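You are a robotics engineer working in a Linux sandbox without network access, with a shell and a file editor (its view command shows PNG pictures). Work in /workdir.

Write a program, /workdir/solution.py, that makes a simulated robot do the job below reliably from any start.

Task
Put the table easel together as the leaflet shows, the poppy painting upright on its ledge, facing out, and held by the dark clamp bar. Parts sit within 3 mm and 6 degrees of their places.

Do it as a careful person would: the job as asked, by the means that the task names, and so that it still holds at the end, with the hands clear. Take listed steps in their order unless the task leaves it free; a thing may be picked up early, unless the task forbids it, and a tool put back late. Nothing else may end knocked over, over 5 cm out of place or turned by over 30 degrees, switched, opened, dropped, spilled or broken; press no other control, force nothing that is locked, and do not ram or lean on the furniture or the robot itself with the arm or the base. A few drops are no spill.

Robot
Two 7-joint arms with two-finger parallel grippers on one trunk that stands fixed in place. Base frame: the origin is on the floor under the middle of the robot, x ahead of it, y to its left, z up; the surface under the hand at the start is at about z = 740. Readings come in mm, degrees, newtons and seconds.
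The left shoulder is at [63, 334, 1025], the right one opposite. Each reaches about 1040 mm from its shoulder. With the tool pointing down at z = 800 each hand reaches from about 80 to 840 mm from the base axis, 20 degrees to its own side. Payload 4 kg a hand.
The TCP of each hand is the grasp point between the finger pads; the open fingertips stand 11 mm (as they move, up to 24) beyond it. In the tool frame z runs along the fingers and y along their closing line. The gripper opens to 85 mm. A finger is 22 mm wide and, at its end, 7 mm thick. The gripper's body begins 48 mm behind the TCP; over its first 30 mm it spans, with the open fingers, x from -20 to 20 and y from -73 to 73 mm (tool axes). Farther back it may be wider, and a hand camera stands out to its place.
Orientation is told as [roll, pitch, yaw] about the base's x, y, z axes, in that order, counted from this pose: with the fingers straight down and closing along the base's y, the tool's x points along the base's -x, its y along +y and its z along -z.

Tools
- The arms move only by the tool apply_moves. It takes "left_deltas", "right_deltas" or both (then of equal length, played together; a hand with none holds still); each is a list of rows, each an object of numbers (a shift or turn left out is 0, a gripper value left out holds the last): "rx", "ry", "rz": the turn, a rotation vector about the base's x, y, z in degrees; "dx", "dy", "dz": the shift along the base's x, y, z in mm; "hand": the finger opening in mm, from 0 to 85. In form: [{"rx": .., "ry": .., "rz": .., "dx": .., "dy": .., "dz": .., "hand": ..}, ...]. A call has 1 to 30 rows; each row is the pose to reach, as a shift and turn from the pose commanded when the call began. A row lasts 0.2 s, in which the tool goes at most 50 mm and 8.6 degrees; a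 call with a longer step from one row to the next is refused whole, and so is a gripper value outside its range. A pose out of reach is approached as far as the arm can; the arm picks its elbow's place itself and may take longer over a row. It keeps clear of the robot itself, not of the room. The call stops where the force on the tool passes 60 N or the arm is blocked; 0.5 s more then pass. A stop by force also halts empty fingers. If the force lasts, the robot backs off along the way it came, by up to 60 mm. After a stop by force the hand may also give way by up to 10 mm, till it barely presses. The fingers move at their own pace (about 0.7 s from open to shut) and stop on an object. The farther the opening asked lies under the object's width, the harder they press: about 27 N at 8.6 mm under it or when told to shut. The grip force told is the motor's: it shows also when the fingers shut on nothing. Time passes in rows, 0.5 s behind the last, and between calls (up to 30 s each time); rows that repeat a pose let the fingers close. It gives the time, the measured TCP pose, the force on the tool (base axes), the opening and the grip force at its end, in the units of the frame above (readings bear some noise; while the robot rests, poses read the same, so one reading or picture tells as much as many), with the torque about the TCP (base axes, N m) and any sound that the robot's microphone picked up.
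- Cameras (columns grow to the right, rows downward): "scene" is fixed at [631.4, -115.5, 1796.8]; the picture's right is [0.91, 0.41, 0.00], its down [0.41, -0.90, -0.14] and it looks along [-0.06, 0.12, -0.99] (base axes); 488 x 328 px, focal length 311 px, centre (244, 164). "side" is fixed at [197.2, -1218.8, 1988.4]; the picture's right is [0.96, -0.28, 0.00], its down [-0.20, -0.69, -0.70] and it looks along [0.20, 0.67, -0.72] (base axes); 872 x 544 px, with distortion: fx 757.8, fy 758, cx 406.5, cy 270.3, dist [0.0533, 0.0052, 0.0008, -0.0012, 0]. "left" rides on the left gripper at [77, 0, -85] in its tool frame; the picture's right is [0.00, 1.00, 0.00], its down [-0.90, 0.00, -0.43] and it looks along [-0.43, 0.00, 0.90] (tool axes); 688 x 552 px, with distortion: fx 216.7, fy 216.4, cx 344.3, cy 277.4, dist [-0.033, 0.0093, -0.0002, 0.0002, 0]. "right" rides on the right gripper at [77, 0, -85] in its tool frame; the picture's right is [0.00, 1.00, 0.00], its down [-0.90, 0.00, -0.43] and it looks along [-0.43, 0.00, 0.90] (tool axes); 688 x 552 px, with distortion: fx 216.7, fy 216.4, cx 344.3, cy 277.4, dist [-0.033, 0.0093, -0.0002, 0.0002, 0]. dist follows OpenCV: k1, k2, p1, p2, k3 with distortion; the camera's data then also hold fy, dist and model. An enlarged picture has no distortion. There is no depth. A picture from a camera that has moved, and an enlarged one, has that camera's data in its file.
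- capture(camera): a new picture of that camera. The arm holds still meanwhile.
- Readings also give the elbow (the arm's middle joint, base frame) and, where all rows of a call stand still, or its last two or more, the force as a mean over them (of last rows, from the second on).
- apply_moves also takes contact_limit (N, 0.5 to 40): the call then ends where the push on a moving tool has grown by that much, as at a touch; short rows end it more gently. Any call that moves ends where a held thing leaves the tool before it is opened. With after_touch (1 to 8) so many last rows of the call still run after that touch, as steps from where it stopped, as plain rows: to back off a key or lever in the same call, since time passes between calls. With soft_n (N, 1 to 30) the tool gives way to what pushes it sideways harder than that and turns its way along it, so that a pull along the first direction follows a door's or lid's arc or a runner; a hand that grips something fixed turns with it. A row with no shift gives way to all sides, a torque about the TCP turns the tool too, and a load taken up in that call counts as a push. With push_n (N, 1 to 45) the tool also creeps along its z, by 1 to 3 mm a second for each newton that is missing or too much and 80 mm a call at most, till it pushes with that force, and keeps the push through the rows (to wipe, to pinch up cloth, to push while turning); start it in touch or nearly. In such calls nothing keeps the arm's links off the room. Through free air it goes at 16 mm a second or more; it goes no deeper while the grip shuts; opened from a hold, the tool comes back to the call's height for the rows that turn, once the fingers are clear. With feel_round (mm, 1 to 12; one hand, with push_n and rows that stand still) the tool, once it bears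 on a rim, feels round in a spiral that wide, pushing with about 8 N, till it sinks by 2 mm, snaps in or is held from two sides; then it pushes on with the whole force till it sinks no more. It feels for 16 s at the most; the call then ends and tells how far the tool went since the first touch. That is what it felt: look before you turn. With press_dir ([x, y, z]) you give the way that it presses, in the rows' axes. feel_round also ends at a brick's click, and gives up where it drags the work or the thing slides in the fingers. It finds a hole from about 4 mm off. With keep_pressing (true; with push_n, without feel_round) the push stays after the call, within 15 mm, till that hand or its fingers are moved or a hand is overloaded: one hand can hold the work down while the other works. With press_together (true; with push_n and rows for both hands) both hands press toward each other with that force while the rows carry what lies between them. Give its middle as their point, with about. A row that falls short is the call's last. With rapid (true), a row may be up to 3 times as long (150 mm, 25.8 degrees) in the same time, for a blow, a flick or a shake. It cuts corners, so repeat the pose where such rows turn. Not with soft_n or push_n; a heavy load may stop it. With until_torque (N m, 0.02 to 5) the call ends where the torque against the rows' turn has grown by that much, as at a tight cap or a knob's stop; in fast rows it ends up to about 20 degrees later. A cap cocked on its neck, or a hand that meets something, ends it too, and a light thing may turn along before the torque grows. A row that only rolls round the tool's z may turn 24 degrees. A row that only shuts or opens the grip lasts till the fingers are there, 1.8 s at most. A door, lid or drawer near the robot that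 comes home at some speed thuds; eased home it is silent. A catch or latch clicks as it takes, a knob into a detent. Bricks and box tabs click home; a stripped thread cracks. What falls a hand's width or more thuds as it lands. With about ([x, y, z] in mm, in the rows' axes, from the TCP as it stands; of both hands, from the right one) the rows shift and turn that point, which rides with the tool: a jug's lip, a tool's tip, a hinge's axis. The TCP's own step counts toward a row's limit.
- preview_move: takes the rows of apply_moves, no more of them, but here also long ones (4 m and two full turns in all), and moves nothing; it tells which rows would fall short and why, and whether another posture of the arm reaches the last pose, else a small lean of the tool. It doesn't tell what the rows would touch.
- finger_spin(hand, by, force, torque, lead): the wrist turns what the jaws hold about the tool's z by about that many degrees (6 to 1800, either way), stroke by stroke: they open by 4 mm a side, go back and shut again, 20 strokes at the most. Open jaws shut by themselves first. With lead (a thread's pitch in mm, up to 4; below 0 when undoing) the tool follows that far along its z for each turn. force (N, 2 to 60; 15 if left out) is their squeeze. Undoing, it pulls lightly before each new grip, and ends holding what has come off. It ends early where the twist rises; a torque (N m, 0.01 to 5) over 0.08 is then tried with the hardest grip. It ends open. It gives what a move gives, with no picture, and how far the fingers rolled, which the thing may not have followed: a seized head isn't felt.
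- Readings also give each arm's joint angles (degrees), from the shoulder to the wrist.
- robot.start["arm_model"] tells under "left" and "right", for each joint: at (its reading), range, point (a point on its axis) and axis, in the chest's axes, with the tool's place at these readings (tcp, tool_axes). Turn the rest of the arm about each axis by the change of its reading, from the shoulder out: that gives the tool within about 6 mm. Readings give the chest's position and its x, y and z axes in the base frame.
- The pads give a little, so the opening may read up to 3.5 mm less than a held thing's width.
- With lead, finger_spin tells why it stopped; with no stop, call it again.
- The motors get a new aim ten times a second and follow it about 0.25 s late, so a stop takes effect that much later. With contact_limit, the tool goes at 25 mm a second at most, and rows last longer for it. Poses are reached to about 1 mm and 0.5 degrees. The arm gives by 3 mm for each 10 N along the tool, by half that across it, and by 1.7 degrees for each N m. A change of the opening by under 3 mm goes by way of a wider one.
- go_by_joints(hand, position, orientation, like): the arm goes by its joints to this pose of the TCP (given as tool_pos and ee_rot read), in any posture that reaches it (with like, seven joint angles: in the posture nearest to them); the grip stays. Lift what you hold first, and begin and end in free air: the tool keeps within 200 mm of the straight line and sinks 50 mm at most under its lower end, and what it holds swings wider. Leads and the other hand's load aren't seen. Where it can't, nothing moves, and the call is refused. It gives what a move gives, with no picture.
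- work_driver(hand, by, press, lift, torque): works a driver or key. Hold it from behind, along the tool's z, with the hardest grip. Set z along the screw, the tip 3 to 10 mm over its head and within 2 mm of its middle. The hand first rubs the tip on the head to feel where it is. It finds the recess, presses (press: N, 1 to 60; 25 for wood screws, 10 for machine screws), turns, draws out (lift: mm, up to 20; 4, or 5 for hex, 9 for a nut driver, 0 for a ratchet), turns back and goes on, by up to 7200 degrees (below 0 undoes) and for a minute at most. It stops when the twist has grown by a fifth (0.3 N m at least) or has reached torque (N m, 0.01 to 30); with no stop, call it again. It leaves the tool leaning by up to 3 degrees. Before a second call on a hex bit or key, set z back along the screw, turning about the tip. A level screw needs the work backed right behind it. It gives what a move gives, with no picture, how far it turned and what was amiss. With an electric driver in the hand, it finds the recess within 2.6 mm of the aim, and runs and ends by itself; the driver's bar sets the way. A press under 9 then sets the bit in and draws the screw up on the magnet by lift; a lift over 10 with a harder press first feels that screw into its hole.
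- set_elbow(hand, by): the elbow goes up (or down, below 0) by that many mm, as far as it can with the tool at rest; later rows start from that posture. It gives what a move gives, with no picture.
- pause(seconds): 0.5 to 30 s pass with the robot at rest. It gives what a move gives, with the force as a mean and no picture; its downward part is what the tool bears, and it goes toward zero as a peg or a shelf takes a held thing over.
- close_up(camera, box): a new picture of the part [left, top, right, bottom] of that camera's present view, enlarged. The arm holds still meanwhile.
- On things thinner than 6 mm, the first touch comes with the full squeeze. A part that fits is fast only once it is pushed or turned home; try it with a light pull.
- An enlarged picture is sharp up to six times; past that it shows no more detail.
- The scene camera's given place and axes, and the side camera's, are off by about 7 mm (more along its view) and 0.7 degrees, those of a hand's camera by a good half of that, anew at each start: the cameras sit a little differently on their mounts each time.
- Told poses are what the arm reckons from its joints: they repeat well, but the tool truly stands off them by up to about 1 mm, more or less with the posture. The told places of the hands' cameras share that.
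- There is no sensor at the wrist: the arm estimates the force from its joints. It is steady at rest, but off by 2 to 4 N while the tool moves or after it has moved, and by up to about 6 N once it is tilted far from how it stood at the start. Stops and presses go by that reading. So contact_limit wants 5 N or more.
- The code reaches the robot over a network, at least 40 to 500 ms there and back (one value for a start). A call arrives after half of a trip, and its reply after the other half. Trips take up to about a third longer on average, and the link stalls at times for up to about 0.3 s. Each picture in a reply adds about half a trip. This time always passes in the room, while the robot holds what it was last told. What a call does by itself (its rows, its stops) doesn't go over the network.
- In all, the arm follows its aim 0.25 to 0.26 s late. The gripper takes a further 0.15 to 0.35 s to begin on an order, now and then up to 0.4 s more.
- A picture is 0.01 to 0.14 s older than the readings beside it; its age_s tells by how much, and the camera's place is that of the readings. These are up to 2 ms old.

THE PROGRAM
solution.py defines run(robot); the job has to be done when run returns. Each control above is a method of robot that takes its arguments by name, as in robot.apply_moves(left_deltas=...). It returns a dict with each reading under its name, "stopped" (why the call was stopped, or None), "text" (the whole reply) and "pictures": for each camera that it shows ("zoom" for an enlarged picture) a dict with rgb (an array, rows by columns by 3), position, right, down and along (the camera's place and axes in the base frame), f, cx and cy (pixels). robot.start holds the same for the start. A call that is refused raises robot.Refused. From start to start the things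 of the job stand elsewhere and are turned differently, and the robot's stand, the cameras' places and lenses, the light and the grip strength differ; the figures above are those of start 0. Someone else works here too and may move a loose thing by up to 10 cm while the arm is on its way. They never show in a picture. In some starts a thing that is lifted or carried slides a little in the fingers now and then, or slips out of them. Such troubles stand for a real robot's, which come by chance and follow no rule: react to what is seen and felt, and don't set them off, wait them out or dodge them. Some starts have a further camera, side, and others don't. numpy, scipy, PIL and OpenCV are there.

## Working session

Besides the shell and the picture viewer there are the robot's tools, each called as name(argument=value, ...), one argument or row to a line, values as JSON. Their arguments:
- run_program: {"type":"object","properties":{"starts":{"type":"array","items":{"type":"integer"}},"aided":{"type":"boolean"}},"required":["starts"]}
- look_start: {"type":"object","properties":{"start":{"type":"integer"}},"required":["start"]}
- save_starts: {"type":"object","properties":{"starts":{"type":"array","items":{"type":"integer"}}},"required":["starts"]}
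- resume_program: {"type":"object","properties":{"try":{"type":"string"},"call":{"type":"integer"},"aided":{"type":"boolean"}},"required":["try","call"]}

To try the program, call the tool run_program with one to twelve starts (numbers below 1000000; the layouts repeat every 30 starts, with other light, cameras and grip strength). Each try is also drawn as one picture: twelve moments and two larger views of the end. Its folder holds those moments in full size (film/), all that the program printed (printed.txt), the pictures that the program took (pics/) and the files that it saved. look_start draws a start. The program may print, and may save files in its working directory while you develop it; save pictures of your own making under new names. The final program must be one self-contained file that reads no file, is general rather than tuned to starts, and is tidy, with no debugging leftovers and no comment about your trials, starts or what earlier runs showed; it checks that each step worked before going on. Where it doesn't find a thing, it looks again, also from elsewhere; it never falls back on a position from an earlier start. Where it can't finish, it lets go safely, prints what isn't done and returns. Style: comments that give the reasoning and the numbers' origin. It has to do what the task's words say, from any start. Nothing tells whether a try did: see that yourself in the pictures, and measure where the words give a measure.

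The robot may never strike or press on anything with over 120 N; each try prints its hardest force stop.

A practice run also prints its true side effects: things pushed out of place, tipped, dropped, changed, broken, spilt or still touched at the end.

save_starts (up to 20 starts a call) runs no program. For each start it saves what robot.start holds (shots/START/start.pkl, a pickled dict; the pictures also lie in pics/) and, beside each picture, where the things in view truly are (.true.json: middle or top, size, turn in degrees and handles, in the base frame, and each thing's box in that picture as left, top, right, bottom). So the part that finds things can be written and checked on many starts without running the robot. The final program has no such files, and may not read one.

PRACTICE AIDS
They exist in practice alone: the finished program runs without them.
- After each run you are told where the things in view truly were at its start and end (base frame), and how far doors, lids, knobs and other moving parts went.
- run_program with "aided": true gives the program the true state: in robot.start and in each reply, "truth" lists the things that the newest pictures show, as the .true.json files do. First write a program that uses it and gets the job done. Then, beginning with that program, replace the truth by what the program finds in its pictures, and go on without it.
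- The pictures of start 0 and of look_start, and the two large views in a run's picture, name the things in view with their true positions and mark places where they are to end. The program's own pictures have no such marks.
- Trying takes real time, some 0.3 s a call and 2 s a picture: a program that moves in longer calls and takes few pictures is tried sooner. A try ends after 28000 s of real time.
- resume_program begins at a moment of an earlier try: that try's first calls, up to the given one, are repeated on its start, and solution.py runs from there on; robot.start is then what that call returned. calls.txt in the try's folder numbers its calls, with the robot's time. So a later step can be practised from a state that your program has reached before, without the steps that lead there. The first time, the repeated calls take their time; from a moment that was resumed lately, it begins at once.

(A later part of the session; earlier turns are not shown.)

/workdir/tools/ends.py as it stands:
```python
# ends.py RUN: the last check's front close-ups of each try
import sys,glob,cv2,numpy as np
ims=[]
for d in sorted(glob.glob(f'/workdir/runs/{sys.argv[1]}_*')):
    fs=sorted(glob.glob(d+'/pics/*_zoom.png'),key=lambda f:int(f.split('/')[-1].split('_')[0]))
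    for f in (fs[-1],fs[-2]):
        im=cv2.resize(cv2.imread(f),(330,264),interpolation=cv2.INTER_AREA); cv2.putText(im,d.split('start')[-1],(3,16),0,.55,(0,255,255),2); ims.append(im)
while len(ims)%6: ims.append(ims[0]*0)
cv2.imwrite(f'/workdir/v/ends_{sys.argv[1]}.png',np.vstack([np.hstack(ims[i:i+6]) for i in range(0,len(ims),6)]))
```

```bash
cd /workdir && sed -n 1120,1480p solution.py
```

```text
    def sightings(self, part, stance, views, area):
        """Where the views show the part resting on that side. Among so many poses, chance ones reach 0.8."""
        known, centre = self.things([part]), shift(*part.shape.middle)
        for T in likely_poses(views, part.shape, stance, area, known, 4):
            part.pose = T
            self.settle()  # what is fitted on the base hides some of it
            guess, others = Guess(part.shape, T, doubt(T, 8, 10, 6), part.shape.middle), self.things([part])
            seen = fit(views, [guess], others, 8)[0]
            if seen.support > 0.55:
                seen = locate(views, guess._replace(pose=seen.pose, doubt=guess.doubt / 2), others)
                T = self.at_rest(part.shape, seen.pose)
                rests = fit(views, [guess._replace(pose=T, doubt=doubt(T, 0.5, 0.7, 2))], others, 2)[0]
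                # Any corner of a sheet bears out half a part: what lies out of frame counts against it.
                points = apply(rests.pose, part.shape.points)
                framed = np.mean([view.contains(*view.project(points)) for view in views])
                seen = rests._replace(support=(seen.support + rests.support) / 2 - (1 - framed) / 4)
            # It has to rest on something without reaching into it, and be neither its twin nor part of the leaflet.
            room = min(-self.sunk(part.shape, seen.pose), *(clearance(part.shape, seen.pose, *each) for each in known))
            twin = any(shape is part.shape and apart(P @ centre, seen.pose @ centre)[0] < 10 for shape, P in known)
            middle = apply(inv(self.board.pose) @ seen.pose, part.shape.middle)
            printed = middle[2] > 25 and middle[0] > LEAFLET.corners[:, 0].min()
            if seen.support > 0.8 and seen.samples > 100 and abs(room) < 4 and not twin and not printed:
                yield seen

    def search(self, part, looks):
        """Looks for the part on one side after another. Each of two views leads in turn: in one it may be hidden."""
        best = None
        for stance, order in itertools.product(STANCES[part.shape], (1, -1)):
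            seen = best_of(seen for views, area in looks for seen in self.sightings(part, stance, views[::order], area))
            if seen and (not best or seen.support > best.support + 0.03):
                best = seen
            if best and best.support > 0.87:
                break
        part.pose = best and best.pose
        self.settle()

    def missing(self, half):
        """The parts to look for in squares of that size: a peg shows well enough only in the small ones."""
        return [part for part in self.parts
                if part.pose is None and not part.fitted and (part.shape is PEG) == (half == SMALL_SQUARE)]

    def look_over(self, spots, half, sights):
        looks = [self.look_down(spot, half, sights) for spot in spots]
        views = [view for pair, _ in looks for view in pair]
        known = [part for part in self.parts[1:] if part.pose is not None]
        self.align_board(views)
        for part in self.missing(half):  # first, as it may cover a known one
            self.search(part, looks)
        if self.review(views, known):
            for part in self.missing(half):
                self.search(part, looks)

    def find_missing(self, near=None, sights=((180, 78), (0, 78))):
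        """Looks over stretch after stretch, first around the point given, until all parts are known."""
        # The board's two halves; the pegs' cradles; all of the board and what lies beside it.
        rounds = [([(-20, -220), (-20, 220)], LARGE_SQUARE), ([(-100, 0)], SMALL_SQUARE),
                  ([(0, -400), (0, 0), (0, 400)], LARGE_SQUARE)]
        grid = [(x, y) for x in (-100, 100) for y in (-300, -100, 100, 300)]
        if near is not None:
            near = apply(inv(self.board.pose), near)[:2]
            rounds = [([near], LARGE_SQUARE), ([near], SMALL_SQUARE)] + rounds
            grid.sort(key=lambda spot: np.linalg.norm(spot - near))
        for k, (spots, half) in enumerate(rounds + [([spot], SMALL_SQUARE) for spot in grid]):
            if k == 0 or self.missing(half):
                self.look_over(spots, half, sights)
        # Of two like parts, the left one goes to the left.
        for left, right in (self.posts, self.pegs):
            if not left.fitted and all(hand.load is None for hand in self.hands) and right.pose is not None:
                if left.pose is None or left.pose[1, 3] < right.pose[1, 3]:
                    left.pose, right.pose = right.pose, left.pose

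    def survey(self):
        blockers = [(hand.shape, hand.at) for hand in self.hands]
        self.find_base([View(hand.lens, hand, blockers) for hand in self.hands])
        self.board.pose = self.base.pose  # the base is set out in the board's middle
        for _ in range(3):
            views = self.calibrate(self.hands[0], [])
            if views and self.calibrate(self.hands[1], views):
                break
            for hand in self.hands:
                hand.mount = MOUNT
            self.find_base([])
        else:
            raise Impasse("the views of the base don't agree")
        self.board.pose = levelled(self.board.pose, self.base.pose[2, 3])
        self.find_missing()


# ---------------------------------------------------------------------------
# The leaflet's steps: where each part belongs, and how it may be held on the way there
# ---------------------------------------------------------------------------

SOCKET_Z, FOOT_Z = 38.0, 4.0  # the mouth and the floor of the base's sockets
TIP_Z, SHOULDER_Z = 258.0, 240.0  # on a post
HALF_TURNS = [np.eye(4), turn(z=180), turn(x=180), turn(y=180)]


def pinch(x, y, z, side, tilt, width):
    """A grasp: the tool closing along a part's x, with the middle of its fingertips' end at x, y, z.

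    It leans out to one side by tilt, with the camera on that side.
    """
    return shift(x, y, z) @ turn(x=-side * tilt) @ turn(z=-90 * side) @ DOWN @ shift(z=-fingertip(width))


def width_in(shape, grasp):
    return round(np.ptp(shape.corners @ grasp[:3, 1]))


def upper_axis(P):
    """Which of a part's own axes points up."""
    return max((way * axis for axis in (X, Y, Z) for way in (1, -1)), key=lambda axis: P[2, :3] @ axis)


def passing_grasps(shape, up, new_up):
    """Rows of like grasps, from a part's middle outward, that come from above both now and with new_up pointing up.

    To tip it over, the hand leans half-way toward that side. A peg that has rolled up to a wall
    may be taken askew, as it turns with the closing fingers, and with their very edge.
    """
    body, yaws = (shape.solids[0], (0, 22, -22, 45)) if shape is PEG else (shape.corners, (0,))
    leans = [(tilt, apply(turn(*(yaw + quarter) * up), np.roll(up, 1)))
             for yaw in yaws for tilt in (0, 20, 35) for quarter in (0, 90, 180, 270)]
    for tilt, along in leans if new_up @ up else [(tilt, new_up) for tilt in (45, 35, 55)]:
        axes, across = np.array([up, along]), np.cross(along, up)
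        half, width = np.ptp(body @ axes.T, axis=0) / 2, round(np.ptp(shape.corners @ across))
        middle = ((body @ axes.T).min(0) + half) @ axes + ((shape.corners @ across).min() + width / 2) * across
        lean = np.array([np.cos(np.radians(tilt)), np.sin(np.radians(tilt))])
        outs = sorted(itertools.product(*(np.arange(-3, max(-2, reach - 10), 7) for reach in half)), key=sum)
        # The fingertips' corners stay 2 mm off the board.
        tips = [middle + np.maximum(out, 11 * lean[::-1] + 2 - half) @ axes
                for out in outs + [(-3, 7)] * (tilt == 0) if width < 70 and (half - out).min() < 30]
        for closing in (across, -across):
            tool = np.c_[np.cross(lean @ axes, closing), closing, -lean @ axes]
            yield [pose(tool, tip) @ shift(z=-fingertip(width)) for tip in tips]


class Step:
    way = np.array([0.0, 0.0, -1.0])  # in which the part goes in, in the easel's axes
    side = None  # of the hand that has to do it, if only one can
    push = 8.0  # N, to bring it home
    hover = 30.0  # mm before its mouth, where it is first looked at
    # Where to try if it catches (mm, across its way): steps of a little less than the tightest joint's play.
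    asides = 0.45 * np.array([(0, 0), (0, 0), (0, 0), (0, 1), (0, -1), (1, 0), (-1, 0),
                              (1, 1), (-1, -1), (1, -1), (-1, 1)])
    # Each kind of step also tells its depth (mm from the mouth to the seat), its marks (points of the part
    # by which its place is judged) and its sights (from where the other hand watches, best first: so far
    # round to its own side, and so high, in degrees).

    def __init__(self, bench, part, carriers):
        self.bench, self.part, self.carriers = bench, part, carriers
        self.title = part.name
        self.dead_ends = []  # grasps with which the arm then found no way to the part's place

    @property
    def rims(self):
        """How far short of its seat the part meets edges on which it may catch."""
        return [self.depth]

    def lying(self):
        return self.part.pose

    def alike(self):
        """The poses that the part can't be told from."""
        return [self.part.pose]

    def next_up(self):
        """The part's axes that it should be tipped up to; none if it rests on a side from which it can be taken.

        The fingers can't span its length, so from any other side it goes by way of standing on end.
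        """
        if any(P[2, 2] > 0.7 for P in self.alike()):
            return []
        return [Z] if upper_axis(self.part.pose) @ Y else [Y, -Y]

    def direction(self):
        return self.bench.base.pose[:3, :3] @ self.way

    def short_of_seat(self, mm):
        return shift(*(-mm * self.direction())) @ self.seat()

    def lead_in(self):
        """The last poses of the carry."""
        return [self.short_of_seat(self.depth + self.hover)]

    def to_go(self):
        return gap(self.part.pose, self.seat())[:3] @ self.direction()

    def off(self, mm):
        """Distance and angle of the part from the pose so far short of its seat."""
        T = self.short_of_seat(mm)
        misses = apply(self.part.pose, self.marks) - apply(T, self.marks)
        return np.linalg.norm(misses, axis=1).max(), apart(T, self.part.pose)[1]

    def known(self):
        return all(each.pose is not None for each in [self.part, *self.carriers])

    def engaged(self):
        """Whether the part is so far in that it stays there by itself."""
        if not self.known():
            return False
        dist, angle = self.off(self.to_go())
        return self.to_go() < self.rims[-1] - 4 and dist < 10 and angle < 15

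    def seated(self):
        """Sideways its joint holds it truer than a picture can tell, so the depth decides. The task allows 3 mm."""
        misses = apply(self.part.pose, self.marks) - apply(self.seat(), self.marks)
        return self.engaged() and np.abs(misses @ self.direction()).max() < 2.2


class PostStep(Step):
    depth, push = SOCKET_Z - FOOT_Z, 6.0
    marks = [(0, 0, 0), (0, 0, HOLE_Z)]
    sights = [(20, 30), (40, 40), (40, 55)]

    def __init__(self, bench, part, side):
        super().__init__(bench, part, [bench.base])
        self.side, self.title = side, ("right post", "left post")[side > 0]

    def seat(self):
        return self.bench.base.pose @ shift(0, self.side * POST_Y, FOOT_Z)

    def mouths(self):
        return apply(self.seat(), [(0, 0, self.depth)])

    def alike(self):
        return [self.part.pose @ S for S in HALF_TURNS[:2]]

    def next_up(self):
        return []

    def grasps(self, side):
        """Lists of grasps; a later list is for when no grasp of an earlier one will do."""
        # Held at a slant, a lying post comes upright by half a turn of the wrist. The fingertips reach far
        # beyond its middle where battens lift it. Lying on a narrow side, it is taken the other way across.
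        for yaw, width, height in ((90 - 90 * side, 20, 14), (-90, 14, 20), (90, 14, 20)):
            for beyond in (height / 2 + 5, height / 2 - 2):
                yield [turn(z=yaw) @ pinch(0, 11 * np.cos(np.radians(tilt)) - beyond, z, 1, tilt, width)
                       for z in (82, 100, 120) for tilt in (50, 45, 55, 40, 60)]


class PegStep(Step):
    depth, push, hover = 18.0, 4.0, 14.0
    marks = [(0, 0, 0)]
    sights = [(10, 25), (25, 30), (40, 45)]
    asides = 2.5 * Step.asides  # its round tip finds the hole from 1.5 mm off
    lean = 20.0  # the peg is round: turned about its axis, the hand leans past the post, with 9 mm to spare

    def __init__(self, bench, part, post, side):
        super().__init__(bench, part, [post, bench.base])
        self.side, self.title = side, ("right peg", "left peg")[side > 0]
        self.way = np.array([0.0, -side, 0.0])

    @property
    def rims(self):
        return [self.depth - 5]  # a tip that catches is 2 mm in, and the post gives by 3 mm

    def seat(self):
        return self.carriers[0].pose @ shift(0, 7 * self.side, HOLE_Z) @ turn(z=90 - 90 * self.side)

    def mouths(self):
        return apply(self.seat(), [(0, 0, 0)])

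    def lying(self):
        # The highlight on its brass pin blurs its tilt and height: it lies level, or stands on its head.
        P = self.part.pose
        axes, stance, height = (self.bench.base.pose, turn(x=-90), 18) if self.next_up() else (P, np.eye(4), 7)
        lowest = self.bench.floor(P[:3, 3]) + height
        return levelled(pose(axes[:3, :3], P[:3, 3]), P[2, 3] if P[2, 3] > lowest + 4 else lowest) @ stance

    def alike(self):
        return [self.lying() @ turn(y=way * self.lean) for way in (1, -1)]

    def next_up(self):
        return [X, -X, Z, -Z] if upper_axis(self.part.pose) @ Y else []

    def grasps(self, side):
        # By the outer end of its head and leaning outward, so that the 22 mm wide fingers stop short of the post.
        for way in (-side, side):  # to the front if it can: behind, the camera comes close to the painting
            yield [turn(y=way * self.lean) @ pinch(0, 12.3, -1.0, 1, 13, 14)]


class BarStep(Step):
    """A bar that goes over both posts, down to a height above their feet."""

    marks = [(0, -POST_Y, 0), (0, POST_Y, 0)]
    sights = [(10, 20), (25, 20), (45, 20), (65, 15), (80, 20), (40, 40)]
    asides = 0.7 * np.outer((0, 0, 0, 1, -1, 2, -2, 0.5, -0.5, 1.5, -1.5), (0, 1))  # fore and aft the posts taper

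    def __init__(self, bench, part, height):
        super().__init__(bench, part, bench.posts)
        self.height, self.depth = height, TIP_Z - height

    @property
    def rims(self):
        return [height - self.height for height in (TIP_Z, SHOULDER_Z) if height > self.height]

    def short_of_seat(self, mm):
        left, right = (post.pose @ shift(z=self.height + mm) for post in self.carriers)
        up = self.bench.base.pose[:3, 2]
        back = unit(np.cross(left[:3, 3] - right[:3, 3], up))
        return pose(np.c_[back, np.cross(up, back), up], (left + right)[:3, 3] / 2)

    def seat(self):
        return self.short_of_seat(0)

    def mouths(self):
        return np.array([apply(post.pose, (0, 0, TIP_Z)) for post in self.carriers])

    def alike(self):
        return [self.part.pose @ S for S in HALF_TURNS[:4 if self.part.shape is RAIL else 1]]

    def grasps(self, side):
        x, width = self.part.shape.middle[0], np.ptp(self.part.shape.corners[:, 0])
        # The fingertips end just above the bar's underside, or higher where something is in the way.
        if self.part.shape is LEDGE:
            # Low between the posts there is no room for the camera: the hand leans in from outside.
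            for z in (4, 8):
                yield [pinch(x, side * y, z, side, tilt, width) for y, tilt in ((72, 30), (60, 30), (82, 25), (92, 20))]
        else:
            # High over a distant easel the arm only reaches with the hand leaning to its own side.
            for z in (2, 5, 8):
                yield [pinch(x, way * y, z + 11 * np.sin(np.radians(tilt)), way, tilt, width)
                       for way, y, tilt in ((side, 0, 0), (-side, 0, 0), (side, 10, 12), (side, 20, 22),
                                            (side, 30, 0), (side, -25, 0), (side, -25, 12))]


class PaintingStep(Step):
    depth, push = 10.0, 4.0  # from the top of the ledge's lip
    marks = [(0, 0, 0), (0, 0, 120)]
    sights = [(65, 35), (45, 45), (80, 45)]

    def __init__(self, bench, part):
        super().__init__(bench, part, [bench.ledge, *bench.posts])

    def seat(self):
        # Its foot just behind the lip (x = -42) and its top just before the posts (x = -10), by half its
        # thickness and half a mm: only so can the clamp's tab pass it.
        foot = apply(self.bench.ledge.pose, (-36.5, 0, 15))
        top = np.mean([apply(post.pose, (-15.7, 0, 201)) for post in self.bench.posts], 0)
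        upright = levelled(shift(*foot) @ pose(self.bench.ledge.pose[:3, :3]), foot[2])
        back, _, up = apply(inv(upright), top)
        return upright @ turn(y=np.degrees(np.arctan2(back, up)))

    def engaged(self):
        return super().engaged() and self.to_go() > -4  # lower than the groove's floor, it has passed beside it

    def seated(self):
        return self.off(0)[0] < 2.8  # nothing holds it sideways

    def lead_in(self):
        over = self.short_of_seat(self.depth + self.hover)
        return [shift(*-60 * self.bench.base.pose[:3, 0]) @ over, over]

    def mouths(self):
        return apply(self.seat(), [(0, -90, 10), (0, 90, 10)])

    def grasps(self, side):
        # Over the middle of its top edge, 22 mm deep: it hangs straight, and the rear finger fits between the posts.
        yield [pinch(0, 0, 98, way, tilt, 10) for way, tilt in ((side, 0), (-side, 0), (side, 15))]
```

```bash
cd /workdir && sed -n 1480,1800p solution.py
```

```text
        yield [pinch(0, 0, 98, way, tilt, 10) for way, tilt in ((side, 0), (-side, 0), (side, 15))]

    def edges(self):
        """Places on its top and side edges, with the axes of a tool that takes it there once it has fallen flat."""
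        # On the top edge, the fingers have to pass between or beside the posts, and close by they lean away from them.
        places = [(30, 120, 0), (40, 120, -15), *((90, z, 90) for z in (60, 80, 45, 100, 30)),
                  (80, 120, 15), (90, 106, 60), (90, 112, 90)]
        grasps = [pinch(0, 0, 120, 1, 0, 10)]
        grasps += [pinch(0, y * side, z, side, tilt, 10) for y, z, tilt in places for side in (1, -1)]
        return [grasp @ shift(z=fingertip(10)) @ roll for grasp in grasps for roll in HALF_TURNS[:2]]


def leaflet_steps(bench):
    sides = (1, -1)
    on_pegs = HOLE_Z + 7  # the pegs' heads are 14 mm thick
    on_painting = on_pegs + 14 + 118  # the groove's floor, and the leaning painting
    return ([PostStep(bench, post, side) for post, side in zip(bench.posts, sides)]
            + [PegStep(bench, peg, post, side) for peg, post, side in zip(bench.pegs, bench.posts, sides)]
            + [BarStep(bench, bench.ledge, on_pegs), PaintingStep(bench, bench.painting),
               BarStep(bench, bench.clamp, on_painting), BarStep(bench, bench.rail, SHOULDER_Z)])


# ---------------------------------------------------------------------------
# Taking parts up and setting them down
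# ---------------------------------------------------------------------------

LIFT = 45.0  # mm straight up, clear of the other parts
BACK = shift(z=-60)  # along the tool, to just before a grasp
SCOOP_OPENING = 38  # mm: the upper fingertip passes 6 mm or more over a flat painting


def at_most(count, items):
    return list(itertools.islice(items, count))


def finger_room(obstacles, opening, *poses):
    return min(room([(hand_shape(opening), np.eye(4))], T, obstacles, 5) for T in poses)


def way_in(obstacles, T, width):
    """The widest opening with which the fingers get round a part to the pose T, and their room; or None."""
    shut = finger_room(obstacles, width, T)
    for spare in (14, 9, 5) if shut > 0.5 else ():
        opened = finger_room(obstacles, width + spare, T, T @ shift(z=-20))
        if opened > 0.5:
            return width + spare, min(shut, opened)
    return None


def roomy_opening(obstacles, shape, P, grasp):
    """The opening for that grasp on a part at P, if the hand can also draw back and lift there; else None."""
    opening, _ = way_in(obstacles, P @ grasp, width_in(shape, grasp)) or (None, None)
    if opening and finger_room(obstacles, opening, P @ grasp @ BACK, shift(z=LIFT) @ P @ grasp) > 4:
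        return opening
    return None


def true_way_up(view, T):
    """The pose of a clamp bar that seems to lie flat at T: but for its tab, it is alike both ways up.

    Along the grain its colour changes by under 7 % in 2 mm; the two ends of a tab on top make steps of 20 %.
    """
    tab_up, tab_down = sorted([T, T @ shift(z=22) @ turn(x=180)], key=lambda P: P[2, 2])
    y, x = np.meshgrid(np.arange(-50, 51), np.arange(-26.5, -24, 0.5))
    rgb = view.colours(view.project(apply(tab_down, np.dstack([x, y, np.full(y.shape, 22)])))[0]).mean(0)
    steps = np.linalg.norm(rgb[2:] - rgb[:-2], axis=1) / (rgb[1:-1].mean(1) + 60)
    return tab_up if min(steps[:30].max(), steps[-30:].max()) > 0.1 else tab_down


class Handling(Survey):
    def nearer_hand(self, step):
        return self.hands[int((step.side or (inv(self.base.pose) @ step.part.pose)[1, 3]) > 0)]

    def leeway(self, shape, P):
        """How much of the leaflet's room, which is a cautious guess, a part that lies at P shows to be free."""
        farthest = apply(inv(self.board.pose) @ P, shape.corners)[:, 0].max()
        return max(0, farthest + 25 - LEAFLET.corners[:, 0].min())

    def holds(self, hand, step):
        """Lists of ways to take the step's part that are clear here and on the way in: its pose, grasp, opening."""
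        def failures(grasps):
            return sum(np.allclose(*pair) for pair in itertools.product(grasps, step.dead_ends))

        part = step.part
        obstacles = self.obstacles(hand, [part])
        poses = [part.pose] if step.engaged() else step.alike()
        for grasps in sorted(step.grasps(hand.side), key=failures):
            options = []
            for (rank, grasp), P in itertools.product(enumerate(grasps), poses):
                width = width_in(part.shape, grasp)
                entry = (P @ grasp)[2, 2] < -0.55 and way_in(obstacles, P @ grasp, width)
                if entry:
                    way = [step.short_of_seat(mm) @ grasp for mm in np.linspace(0, step.depth + step.hover, 4)]
                    there = min(finger_room(obstacles, width, *way), finger_room(obstacles, width + 10, way[0]))
                    opening, here = entry
                    if there > 0.3:
                        options.append((min(here, 2) + there / 2 + opening / 6 - rank / 10, P, grasp, opening))
            if options:
                yield [option[1:] for option in sorted(options, key=lambda option: -option[0])[:5]]

    def look_close(self, hand, step, P):
        """Brings the pose of the step's part, about to be taken at P, up to date: someone may have moved it."""
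        part = step.part
        views = [self.view(hand, apply(P, part.shape.corners), 15)]
        seen = locate(views, Guess(part.shape, P, doubt(P, 0.7, 0.5, 2), part.shape.middle), self.things([part]))
        if seen.support < SEEN:
            self.lose(part)
            raise Setback("it no longer lies where it was seen")
        part.pose = true_way_up(views[0], seen.pose) if part is self.clamp and upper_axis(P) @ Z else seen.pose
        if apart(part.pose, seen.pose)[1] > 90:
            raise Setback("it lies the other way up")
        if not step.engaged():
            part.pose = min([step.lying(), *step.alike()], key=lambda Q: sum(apart(P, Q)))

    def seize(self, hand, step, grasp, hoist=0.0):
        """Shuts the fingers on the step's part, and lifts it clear if it is loose."""
        part, width = step.part, width_in(step.part.shape, grasp)
        hand.grip(0)
        if not min(width, 14) - 2.5 < hand.opening < width + 2.5:  # no wooden part is thinner where it may be held
            raise Setback(f"the fingers shut to {hand.opening:.0f} mm, not {width}")
        hand.load, hand.hold, hand.width = part, inv(grasp), hand.opening
        if not step.engaged():
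            part.origin, part.hoist = hand.aim @ hand.hold, hoist
            hand.move([shift(z=LIFT) @ hand.aim], pace=0.3)

    def take(self, hand, step, P, grasp, opening):
        """From just before the grasp: looks, goes in by feel and takes hold."""
        self.look_close(hand, step, P)
        T = step.part.pose @ grasp
        hand.move([T @ shift(z=-45)], opening)
        if not hand.feel_to(T):
            raise Setback("the fingers met something on their way")
        self.seize(hand, step, grasp)

    def lay(self, hand, P):
        """Sets the held part down by feel and lets go."""
        T = P @ inv(hand.hold)
        if self.travel(hand, [[shift(z=LIFT) @ T, T]]) is None:
            raise Setback("there is no way to set it down")
        hand.feel_to(shift(z=-hand.load.hoist) @ T)
        self.withdraw(hand)

    def free_places(self, shape, P, up, obstacles):
        """Where on the board a part at P could rest with that axis up, at best close by on what bears it now."""
        if upper_axis(P) @ up:
            for mm, angle in [(0, 0), *itertools.product((12, 20, 35), range(0, 360, 45))]:
                Q = shift(*apply(turn(z=angle), mm * X)) @ P
                if self.over_board(apply(Q, shape.middle)) and 0.5 < room([(shape, Q)], shift(z=3), obstacles) < 6:
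                    yield Q
        flat = turn(*onto(P[:3, :3] @ up, Z)) @ pose(P[:3, :3]) @ shift(*-shape.middle)
        height = -apply(flat, shape.corners)[:, 2].min()
        spots = apply(self.board.pose, [(x, y, height) for x in range(-120, 121, 30) for y in range(-360, 361, 30)])
        margins = box(-7, 7, -7, 7, 2, 2)[::2]
        for spot in sorted(spots, key=lambda spot: np.linalg.norm(spot - apply(P, shape.middle))):
            Q = shift(*spot) @ flat
            raised = apply(shift(z=8) @ inv(self.board.pose) @ Q, shape.cloud)
            borne = raised[BOARD.distance(raised) < 0.5]
            if len(borne) and np.ptp(borne[:, 1]) > 100:  # it bridges two battens
                Q = shift(z=8) @ Q
            if all(room([(shape, Q)], shift(*margin), obstacles) > 1.5 for margin in margins):
                yield Q

    def passing_holds(self, hand, step, new_up):
        """Clear grasps within reach, each with its opening, by which the part can be set down with that axis up."""
        shape, P, obstacles = step.part.shape, step.lying(), self.obstacles(hand, [step.part])
        for row in passing_grasps(shape, upper_axis(P), new_up):
            holds = ((grasp, roomy_opening(obstacles, shape, P, grasp)) for grasp in row
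                     if finger_room([(shape, P)], width_in(shape, grasp) + 8, P @ grasp) > 3)
            for grasp, opening in at_most(1, (hold for hold in holds if hold[1])):
                if hand.chain.manages([P @ grasp @ BACK, P @ grasp, shift(z=2 * LIFT) @ P @ grasp]):
                    yield grasp, opening

    def handy(self, hand, step, P):
        """Whether the hand, or the step's own, could go on with the part if that lay at P or 4 mm short of there."""
        part, now = step.part, step.part.pose
        hand = self.nearer_hand(step) if step.side else hand
        part.pose = shift(*4 * unit((now - P)[:2, 3])) @ P
        handy = (any(any(self.passing_holds(hand, step, new_up)) for new_up in step.next_up())
                 or any(hand.chain.manages(path) for Q, grasp, _ in next(self.holds(hand, step), [])[:2]
                        for path in self.errands(hand, part, Q, grasp, step.lead_in() + [step.seat()])))
        part.pose = now
        return handy

    def errands(self, hand, part, P, grasp, goals):
        """The tool's clear paths, either way round, to take a part at P and bring it through the goal poses."""
        T, way = P @ grasp, [Q @ grasp for Q in goals]
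        movers = [(hand_shape(width_in(part.shape, grasp)), np.eye(4)), (part.shape, inv(grasp))]
        for long_way in (False, True):
            carry = self.route(hand, movers, shift(z=LIFT) @ T, way[0], self.obstacles(hand, [part]), long_way)
            if carry:
                yield [T @ BACK, T, *carry, *way, way[-1] @ BACK]

    def set_down_anew(self, hand, step, new_up):
        """Holds the step's part wherever it is free, and lays it where it is handier. Gives whether it did."""
        part, shape, start = step.part, step.part.shape, step.lying()
        obstacles, middle = self.obstacles(hand, [part]), shift(*apply(start, shape.middle))
        holds = at_most(4, self.passing_holds(hand, step, new_up))
        # Tipped and turned by half a turn, the part needs only a roll of the wrist.
        for yaw in () if not holds else (0, 180, 90, -90) if new_up @ upper_axis(start) else (180, 90, -90, 0):
            places = self.free_places(shape, middle @ turn(z=yaw) @ inv(middle) @ start, new_up, obstacles)
            options = ((P, [hold for hold in holds if roomy_opening(obstacles, shape, P, hold[0])])
                       for P in at_most(60, places) if sum(apart(start, P)) > 10 + 30 * part.asides)
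            options = at_most(3, ((P, usable) for P, usable in options if usable and self.handy(hand, step, P)))
            plans = [(path, P, *hold) for P, usable in options for hold in usable
                     for path in self.errands(hand, part, start, hold[0], [shift(z=LIFT) @ P, P])]
            k = self.travel(hand, [plan[0] for plan in plans], holds[0][1])
            if k is not None:
                _, P, *hold = plans[k]
                self.take(hand, step, start, *hold)
                self.lay(hand, P)
                part.asides += 1
                return True
        return False

    def tip_over(self, hand, step):
        return any(self.set_down_anew(hand, step, new_up) for new_up in step.next_up())

    def set_aside(self, hand, step):
        return self.set_down_anew(hand, step, upper_axis(step.lying()))

    def out_from_under(self, part):
        """The shift to the easel's front after which a part can rise past the ledge, with 10 mm to spare."""
        shifts = [shift(*-mm * self.base.pose[:3, 0]) for mm in range(0, 41, 10)]  # the ledge overhangs by 27 mm
        return max(shifts, key=lambda S: min(clearance(part.shape, shift(z=rise) @ S @ part.pose,
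                                                       LEDGE, self.ledge.pose, 10) for rise in range(0, 100, 10)))

    def scoop_paths(self, hand, step, edge, depth, slope, out):
        """The tool's clear paths that get a finger under that edge of the flat painting, lift it and carry it."""
        part, obstacles = step.part, self.obstacles(hand, [step.part])
        E, grasp = part.pose @ edge, edge @ shift(z=depth - fingertip(10))
        up, tilt = np.sign(E[2, 1]), max(0, slope + np.degrees(np.arcsin(E[2, 2])))
        # It goes in 3 mm too far, so that the edge surely bears on the lower pad.
        before, under = (E @ shift(0, -5 * up, mm) @ turn(x=up * tilt)
                         @ shift(0, up * SCOOP_OPENING / 2, depth - fingertip(SCOOP_OPENING)) for mm in (-depth - 7, 3))
        above, drawn = shift(z=LIFT) @ before, shift(z=8) @ out @ under
        lifted = shift(z=np.ptp(PAINTING.corners @ edge[:3, 2]) * (E - under)[2, 2]) @ out @ under
        if (finger_room(obstacles, SCOOP_OPENING, before, under, drawn) > -0.5  # it may brush the board
                and finger_room(obstacles, SCOOP_OPENING, above, lifted) > 4
                and finger_room(obstacles, 20, step.seat() @ grasp) > 0.3
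                and hand.chain.manages([above, before, under, drawn, lifted], 2 * EASY)):
            for errand in self.errands(hand, part, lifted @ inv(grasp), grasp, step.lead_in() + [step.seat()]):
                yield [above, before, under, drawn] + errand[1:], grasp

    def scoop(self, hand, step):
        """Takes up the painting if it has fallen flat: it is too wide for the fingers to span. Gives whether it did.

        Sloping by 35 degrees, the lower fingertip is 6 mm high: it fits under an edge that a batten, or the
        board's rim, lifts by 8 mm. Pinched there, the painting swings into line with the fingers as they rise.
        """
        if step.part is not self.painting or not upper_axis(step.part.pose) @ X:
            return False
        out = self.out_from_under(step.part)
        for depth in (15, 10, 7, 5, 3.5):
            plans = [plan for slope, edge in itertools.product((35, 45), step.edges())
                     for plan in self.scoop_paths(hand, step, edge, depth, slope, out)]
            k = self.travel(hand, [path for path, _ in plans], SCOOP_OPENING)
            if k is not None:
                (_, before, under, drawn, lifted, *_), grasp = plans[k]
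                self.lose(step.part)  # if this fails, it won't lie as it did
                if not hand.feel_to(before) or hand.play(between(before, under, 4, 2)):
                    raise Setback("the fingers met something on their way")
                hand.grip(0)
                hand.move([drawn, lifted], pace=0.2)
                self.seize(hand, step, grasp, (lifted - drawn)[2, 3])
                return True
        return False

    def fetch(self, hand, step):
        """Takes the step's part by a grasp with which the arm can do the whole step. Gives whether it did."""
        def paths(P, grasp, _):
            if step.engaged():
                return [[P @ grasp @ BACK, P @ grasp, step.seat() @ grasp]]
            return self.errands(hand, step.part, P, grasp, step.lead_in() + [step.seat()])

        for holds in self.holds(hand, step) if step.side in (None, hand.side) else ():
            plans = [(path, hold) for hold in holds for path in paths(*hold)]
            k = self.travel(hand, [path for path, _ in plans], holds[0][2])
            if k is not None:
                self.take(hand, step, *plans[k][1])
                return True
        return False

    def pick(self, step):
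        """Takes the step's part with the nearer hand, or else the other. Gives the hand that has it."""
        hands = [self.nearer_hand(step), self.other(self.nearer_hand(step))]
        attempts = list(itertools.product(hands, sorted({0, self.leeway(step.part.shape, step.part.pose)})))
        for means in [self.fetch] if step.engaged() else [self.fetch, self.scoop, self.tip_over, self.set_aside]:
            for hand, self.leaflet_back in attempts:
                self.park(self.other(hand))
                if means(hand, step):
                    if hand.load:
                        return hand
                    raise Setback("it had to be set down otherwise first")
        raise Setback("there is no way to take it")

    def withdraw(self, hand):
        """Lets go of what the fingers are shut on, and backs away if their tips are near anything."""
        hand.load = None
        if hand.reading("gripper_force") > 5 or hand.opening < 3:
            hand.grip(min(85, hand.opening + 10))
        tips = Shape([box(-11, 11, -hand.opening / 2 - 7, hand.opening / 2 + 7, -20, 5)], spacing=5)
        if room([(tips, np.eye(4))], hand.pads, self.obstacles(hand)) < 20:
            hand.move([hand.aim @ BACK], pace=0.4)


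# ---------------------------------------------------------------------------
# Fitting parts, checking them, and getting over setbacks
# ---------------------------------------------------------------------------

TRIES = 15  # at one step; a part that has fallen may take three of them to get back into the right grasp
# How a part may have slid between the pads (tool axes): turned about their closing line, and shifted up to their tips.
SLIDES = np.array([shift(x, 0, z) @ turned for turned in (turn(y=angle) for angle in range(-30, 31))
                   for x in range(-8, 9, 2) for z in range(-6, 25, 2)])


def shows_poppies(view, T):
    """Whether the front of a painting at T has blooms, redder than its canvas, above its middle. Its back is plain."""
    y, z = np.meshgrid(np.arange(-70, 71, 2), np.arange(25, 106, 2))
    rgb = view.colours(view.project(apply(T, np.dstack([np.full(y.shape, -5), y, z])))[0])
    redness = (rgb[..., 0] - rgb[..., 1]) / (rgb[..., 0] + rgb[..., 1] + 20)
    blooms = redness > np.median(redness) + 0.06
```

```bash
cd /workdir && sed -n 1800,2100p solution.py
```

```text
    blooms = redness > np.median(redness) + 0.06
    return blooms.mean() > 0.02 and z[blooms].mean() > PAINTING.middle[2]


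class Work(Handling):
    def standing(self, parts):
        """What is known of the base, and of the given parts in it, before another look at them."""
        guesses = {self.base: Guess(BASE, self.base.pose, [2, 2, 0.1, *LEVEL, 1], BASE.middle)}
        for step in [step for step in self.steps if step.part in parts]:
            if step.part.shape is POST:
                # It has 0.3 mm of play in its socket, and stands upright until the ledge's weight tips it forward.
                guesses[step.part] = Guess(POST, step.seat(), [0.25, 0.25, 0.4, 0.15, 0.6, 1], np.zeros(3), True)
            else:
                guesses[step.part] = Guess(step.part.shape, step.part.pose, [1.5] * 6, np.zeros(3), True)
        return guesses

    def in_fingers(self, hand, T):
        """What is known of a held part: it can slide between the pads, and turn about their closing line."""
        pads = inv(T) @ hand.pads
        closing = np.abs(pads[:3, 1]) > 0.7
        return Guess(hand.load.shape, T, np.r_[np.where(closing, 1, 4), np.where(closing, 5, 1)], pads[:3, 3])

    def make_out(self, views, guesses):
        """Fits parts (each with its guess) all at once, so that the cameras' errors cancel between them.

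        Notes their poses. Gives whether each is there, leaving out those of which too little shows to tell.
        """
        def merit(sightings):
            return np.mean([seen.support for seen in sightings if seen.samples > 20] or [0])

        sightings = fit(views, list(guesses.values()), self.things(guesses), 4)
        if merit(sightings) < SURE:
            others = [fit(views, list(guesses.values()), self.things(guesses), reach) for reach in (1, 16)]
            sightings = max([sightings] + [each for each in others if merit(each) > merit(sightings) + 0.02], key=merit)
        there = {}
        for part, seen in zip(guesses, sightings):
            if seen.samples > (20 if seen.support > SEEN else 100):
                there[part] = seen.support > SEEN
            if there.get(part, True):
                part.pose = seen.pose
                if part.fitted:
                    part.place = inv(sightings[0].pose) @ part.pose
        return there

    def make_out_on(self, views, step, guess, candidates):
        """Finds the step's part, at its guess or a candidate pose, and what carries it. Gives what isn't there."""
        seen = locate(views, guess, self.things([step.part]), candidates)
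        there = self.make_out(views, {**self.standing(step.carriers), step.part: guess._replace(pose=seen.pose)})
        return [part for part in [step.part, *step.carriers] if not there.get(part, part is not step.part)]

    def measure(self, hand, step, watchers):
        """Finds the held part and what it is to go on in the same pictures."""
        part, expected = hand.load, hand.at @ hand.hold
        views = [self.view(each, step.mouths(), 35) for each in watchers]
        views.append(self.view(watchers[-1], np.vstack([step.mouths(), apply(expected, part.shape.corners)]), 70))
        slid = hand.pads @ SLIDES @ inv(hand.pads) @ expected
        for each in self.make_out_on(views, step, self.in_fingers(hand, expected), slid):
            raise Setback(f"the {each.name} isn't to be seen where it should be")
        hand.hold = inv(hand.at) @ part.pose

    def steady(self, hand):
        """Holds the base by the foot on the hand's side: pushed sideways, it slides at 2 N."""
        foot = self.base.pose @ shift(y=101 * hand.side) @ turn(z=90)
        obstacles = self.obstacles(hand)
        grips = [foot @ pinch(0, 58 * end, 12, end, tilt, 22) for end in (1, -1) for tilt in (25, 15)]
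        grips = [T for T in grips if finger_room(obstacles, 45, T) > 4]
        k = self.travel(hand, [[T @ shift(z=-50), T] for T in grips], 45)
        if k is None:
            return False
        if not hand.feel_to(grips[k]):
            raise Setback("the steadying hand met something")
        hand.grip(0)
        return True

    def watch(self, hand, step):
        """Brings the other hand to where it sees the joint. Gives the hands whose cameras do."""
        other = self.other(hand)
        sights = [(azimuth, elevation) for round_by, elevation in step.sights
                  for azimuth in (180 + round_by * hand.side, -round_by * hand.side)]
        if step.part.shape is PEG and self.steady(other):
            return [hand, other]
        return [hand, other] if self.face(other, step.mouths().mean(0) + (0, 0, 10), sights, 220) else [hand]

    def ease_in(self, hand, step, rim, watchers):
        """Brings the part past an edge that it meets rim mm short of its seat. Gives the aim's allowance.

        The base slides under the least drag, so a part that bears on the edge is lifted, looked at
        again and tried a little to the side. Going 4.5 mm too far presses with 7 N or so.
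        """
        way = step.direction()
        across = np.array([self.base.pose[:3, 0], np.cross(way, self.base.pose[:3, 0])])
        # Friction leaves the arm some tenths of a mm off its aim, alike in like moves.
        allowance = gap(hand.at @ hand.hold, hand.aim @ hand.hold)
        for k, aside in enumerate(step.asides):
            allowance[:3] -= allowance[:3] @ way * way
            aside = np.r_[aside @ across, 0, 0, 0]
            hand.play([moved(step.short_of_seat(rim + mm), allowance + aside) @ inv(hand.hold)
                       for mm in (4, 2, 0.5, -1, -2.5, -4.5, -4.5)])
            miss = gap(step.short_of_seat(rim), hand.at @ hand.hold)
            if miss[:3] @ way > 1.8:
                return allowance + aside
            allowance -= 0.4 * (miss - aside)
            hand.play([shift(*(-mm * way)) @ hand.aim for mm in (4, 9, 9)])
            if k % 5 == 1:
                self.measure(hand, step, watchers)
        raise Setback("it catches on an edge")

    def insert(self, hand, step, watchers):
        allowance = np.zeros(6)
        for rim in [rim for rim in step.rims if rim < step.to_go() + 2]:
            if step.to_go() > rim + 8:
                hand.feel_to(moved(step.short_of_seat(rim + 4), allowance) @ inv(hand.hold))
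            allowance = self.ease_in(hand, step, rim, watchers)
        hand.feel_to(moved(step.short_of_seat(-1), allowance) @ inv(hand.hold))
        hand.press(step.direction(), step.push)

    def inspect(self, step, views):
        """Looks for the step's part, let go, in its place or on the way there, and notes whether it is home."""
        part = step.part
        way = [step.short_of_seat(mm) @ turn(x=roll) for mm in np.arange(0, step.depth, 2) for roll in range(-4, 5)]
        if part in self.make_out_on(views, step, Guess(part.shape, step.seat(), [2] * 6, np.zeros(3)), way):
            part.pose = None
        elif step.seated():
            part.place = inv(self.base.pose) @ part.pose
        self.settle()

    def check_easel(self, current=None):
        """Looks the easel over from both sides of its front: what has been fitted, and the current step's part.

        Gives the steps that are amiss and can't be done again, because later parts cover theirs.
        """
        whole = apply(self.base.pose, box(-60, 40, -112, 112, 0, FOOT_Z + TIP_Z))
        views = []
        for hand in [hand for hand in self.hands if not hand.load]:
            self.park(self.other(hand))
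            for rounds in ((60, 70, 80), (30, 0, -30)):
                sights = [(180 - round_by * hand.side, elevation) for elevation in (25, 35, 50) for round_by in rounds]
                if self.face(hand, whole.mean(0), sights, 320, (90, -90, 0), 25):
                    views.append(self.view(hand, whole, 20))
        seen = locate(views, self.standing([])[self.base], self.things([self.base]))
        if seen.support < SEEN:
            self.lose(self.base)
            raise Setback("the easel isn't to be seen where it stood")
        self.base.pose = seen.pose
        self.settle()
        if current:
            self.inspect(current, views)
        done = [step for step in self.steps if step.part.fitted]
        there = self.make_out(views, self.standing([step.part for step in done]))
        if there.get(self.painting):
            there[self.painting] = any(shows_poppies(view, self.painting.pose) for view in views)
        amiss = [step for step in done if step.part in there and not (there[step.part] and step.seated())]
        while amiss and (amiss[-1] is done.pop() or not self.ledge.fitted):
            part = amiss.pop().part
            part.place = None
            if not there[part]:
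                self.lose(part)
        self.settle()
        return amiss

    def find_front(self, hand):
        """The painting's shape is alike in four poses: a look at its face tells which it is in.

        Face down, it is taken to have fallen from upright by the shortest way.
        """
        middle = shift(*PAINTING.middle)
        poses = [self.painting.pose @ middle @ half @ inv(middle) for half in HALF_TURNS]
        for P in sorted(poses, key=lambda P: (P[2, 0] > 0.5, apart(P, self.base.pose)[1])):
            if P[2, 0] > 0.5:
                self.painting.pose = P
                return
            ahead = 180 if P[2, 0] < -0.9 else np.degrees(np.arctan2(-P[1, 0], -P[0, 0]))
            sights = [(ahead + round_by, elevation) for elevation in (45, 55, 70) for round_by in (0, 30, -30)]
            if self.face(hand, apply(P, PAINTING.middle), sights, 260):
                view = self.view(hand, apply(P, PAINTING.corners), 20)
                seen = locate([view], Guess(PAINTING, P, [1] * 6, PAINTING.middle), self.things([self.painting]))
                if seen.support < SEEN:
                    break
                if shows_poppies(view, seen.pose):
                    self.painting.pose = seen.pose
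                    return
        self.lose(self.painting)
        raise Setback("its poppies aren't to be seen")

    def put_in(self, step):
        part = step.part
        if not step.known():
            self.find_missing(self.focus, [(90, 62), (-90, 62)])  # from the sides this time
        if not step.known():
            raise Impasse(f"the {step.title if part.pose is None else 'base'} isn't to be found")
        hand = next((each for each in self.hands if each.load is part), None)
        if hand is None:
            self.free_hands(keep=False)
            if part is self.painting and not step.engaged():
                self.find_front(self.nearer_hand(step))
            hand = self.pick(step)
        self.park(self.other(hand))
        engaged = step.engaged()

        def way():
            return [T @ inv(hand.hold) for T in step.lead_in() + [step.short_of_seat(mm) for mm in (step.depth, 5)]]

        if not engaged and self.travel(hand, [way()]) is None:
            step.dead_ends.append(inv(hand.hold))
            raise Setback("there is no way to its place")
        self.leaflet_back = 0
        watchers = self.watch(hand, step)
        self.measure(hand, step, watchers)
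        if not engaged:
            # A finger that bears on something 1 mm early only leaves the part that much short.
            if finger_room(self.obstacles(hand), round(hand.opening), *way()) < -1:
                self.free_hands(keep=False)
                raise Setback("it has slid too far in the fingers")
            hand.move([step.short_of_seat(step.depth + 6) @ inv(hand.hold)], pace=0.2)
            self.measure(hand, step, watchers)
        self.insert(hand, step, watchers)
        self.measure(hand, step, watchers)
        if not step.engaged():
            raise Setback("it didn't go in")
        for each in watchers:
            self.withdraw(each)
        places = np.vstack([apply(T, part.shape.corners) for T in (step.seat(), part.pose)])
        self.focus = places.mean(0)
        self.inspect(step, [self.view(each, places, 60) for each in watchers])
        if not part.fitted:
            raise Setback("it isn't home")

    def free_hands(self, keep):
        """Backs the hands off. A part that is still held loose is put back where it came from, unless it is kept."""
        for hand in sorted(self.hands, key=lambda hand: hand.load is not None):
            step = next((step for step in self.steps if step.part is hand.load), None)
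            if hand.has_lost_load():
                self.withdraw(hand)
                self.lose(step.part)
            elif step is None or step.engaged():
                self.withdraw(hand)
            else:
                inside = step.depth + step.hover - step.to_go() if step.known() else 0
                if inside > 5 and step.off(step.to_go())[0] < 30:
                    hand.move([shift(*-inside * step.direction()) @ hand.at], pace=0.2)
                if not keep:
                    self.park(self.other(hand))
                    self.leaflet_back = self.leeway(step.part.shape, step.part.origin)
                    self.lay(hand, step.part.origin)

    def recover(self, step, keep):
        """Finds out anew how things stand: in the easel if the trouble was there, and on the table."""
        part = step.part
        self.free_hands(keep)
        where = self.focus if part.pose is None else apply(part.pose, part.shape.middle)
        if self.base.pose is not None and where is not None and not part.fitted:
            if np.linalg.norm((where - self.base.pose[:3, 3])[:2]) < 105:
                self.check_easel(None if any(hand.load for hand in self.hands) else step)
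        if self.base.pose is None or not (part.fitted or step.engaged()):
            self.find_missing(where)

    def assemble(self):
        """Works through the steps. Gives those that the last check finds amiss."""
        self.survey()
        setbacks, unsure = collections.Counter(), False
        while True:
            waiting = [step for step in self.steps if not step.part.fitted]
            step = (waiting or self.steps[-1:])[0]
            try:
                if unsure:
                    self.recover(step, keep=setbacks[step] % 2)  # every other time with a new grasp
                elif waiting:
                    self.put_in(step)
                else:
                    amiss = self.check_easel()
                    if all(step.part.fitted for step in self.steps):
                        return amiss
                unsure = False
            except (Setback, self.robot.Refused) as trouble:
                print(f"The {step.title}: {trouble}.")
                setbacks[step] += 1
                unsure = True
                if setbacks[step] == TRIES:
                    raise Impasse(f"{TRIES} tries at the {step.title} came to nothing") from trouble

    def stand_back(self):
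        """Lets go of everything and takes the hands away, as far as each can."""
        with contextlib.suppress(Setback, self.robot.Refused):
            self.free_hands(keep=False)
        for hand in self.hands:
            with contextlib.suppress(Setback, self.robot.Refused):
                self.park(hand)


def run(robot):
    work = Work(robot)
    try:
        amiss = ", ".join(step.title for step in work.assemble())
        print(f"Not seen in place at the end: {amiss}." if amiss else "The easel is together and has been checked.")
    except (Impasse, Setback, robot.Refused) as trouble:
        undone = [step.title for step in work.steps if not step.part.fitted] or ["the last check"]
        print(f"Not done: {', '.join(undone)} ({trouble}).")
    finally:
        work.stand_back()
```

```bash
cd /workdir && OMP_NUM_THREADS=1 python3 tools/ends.py 063
```

```text
(no output)
```

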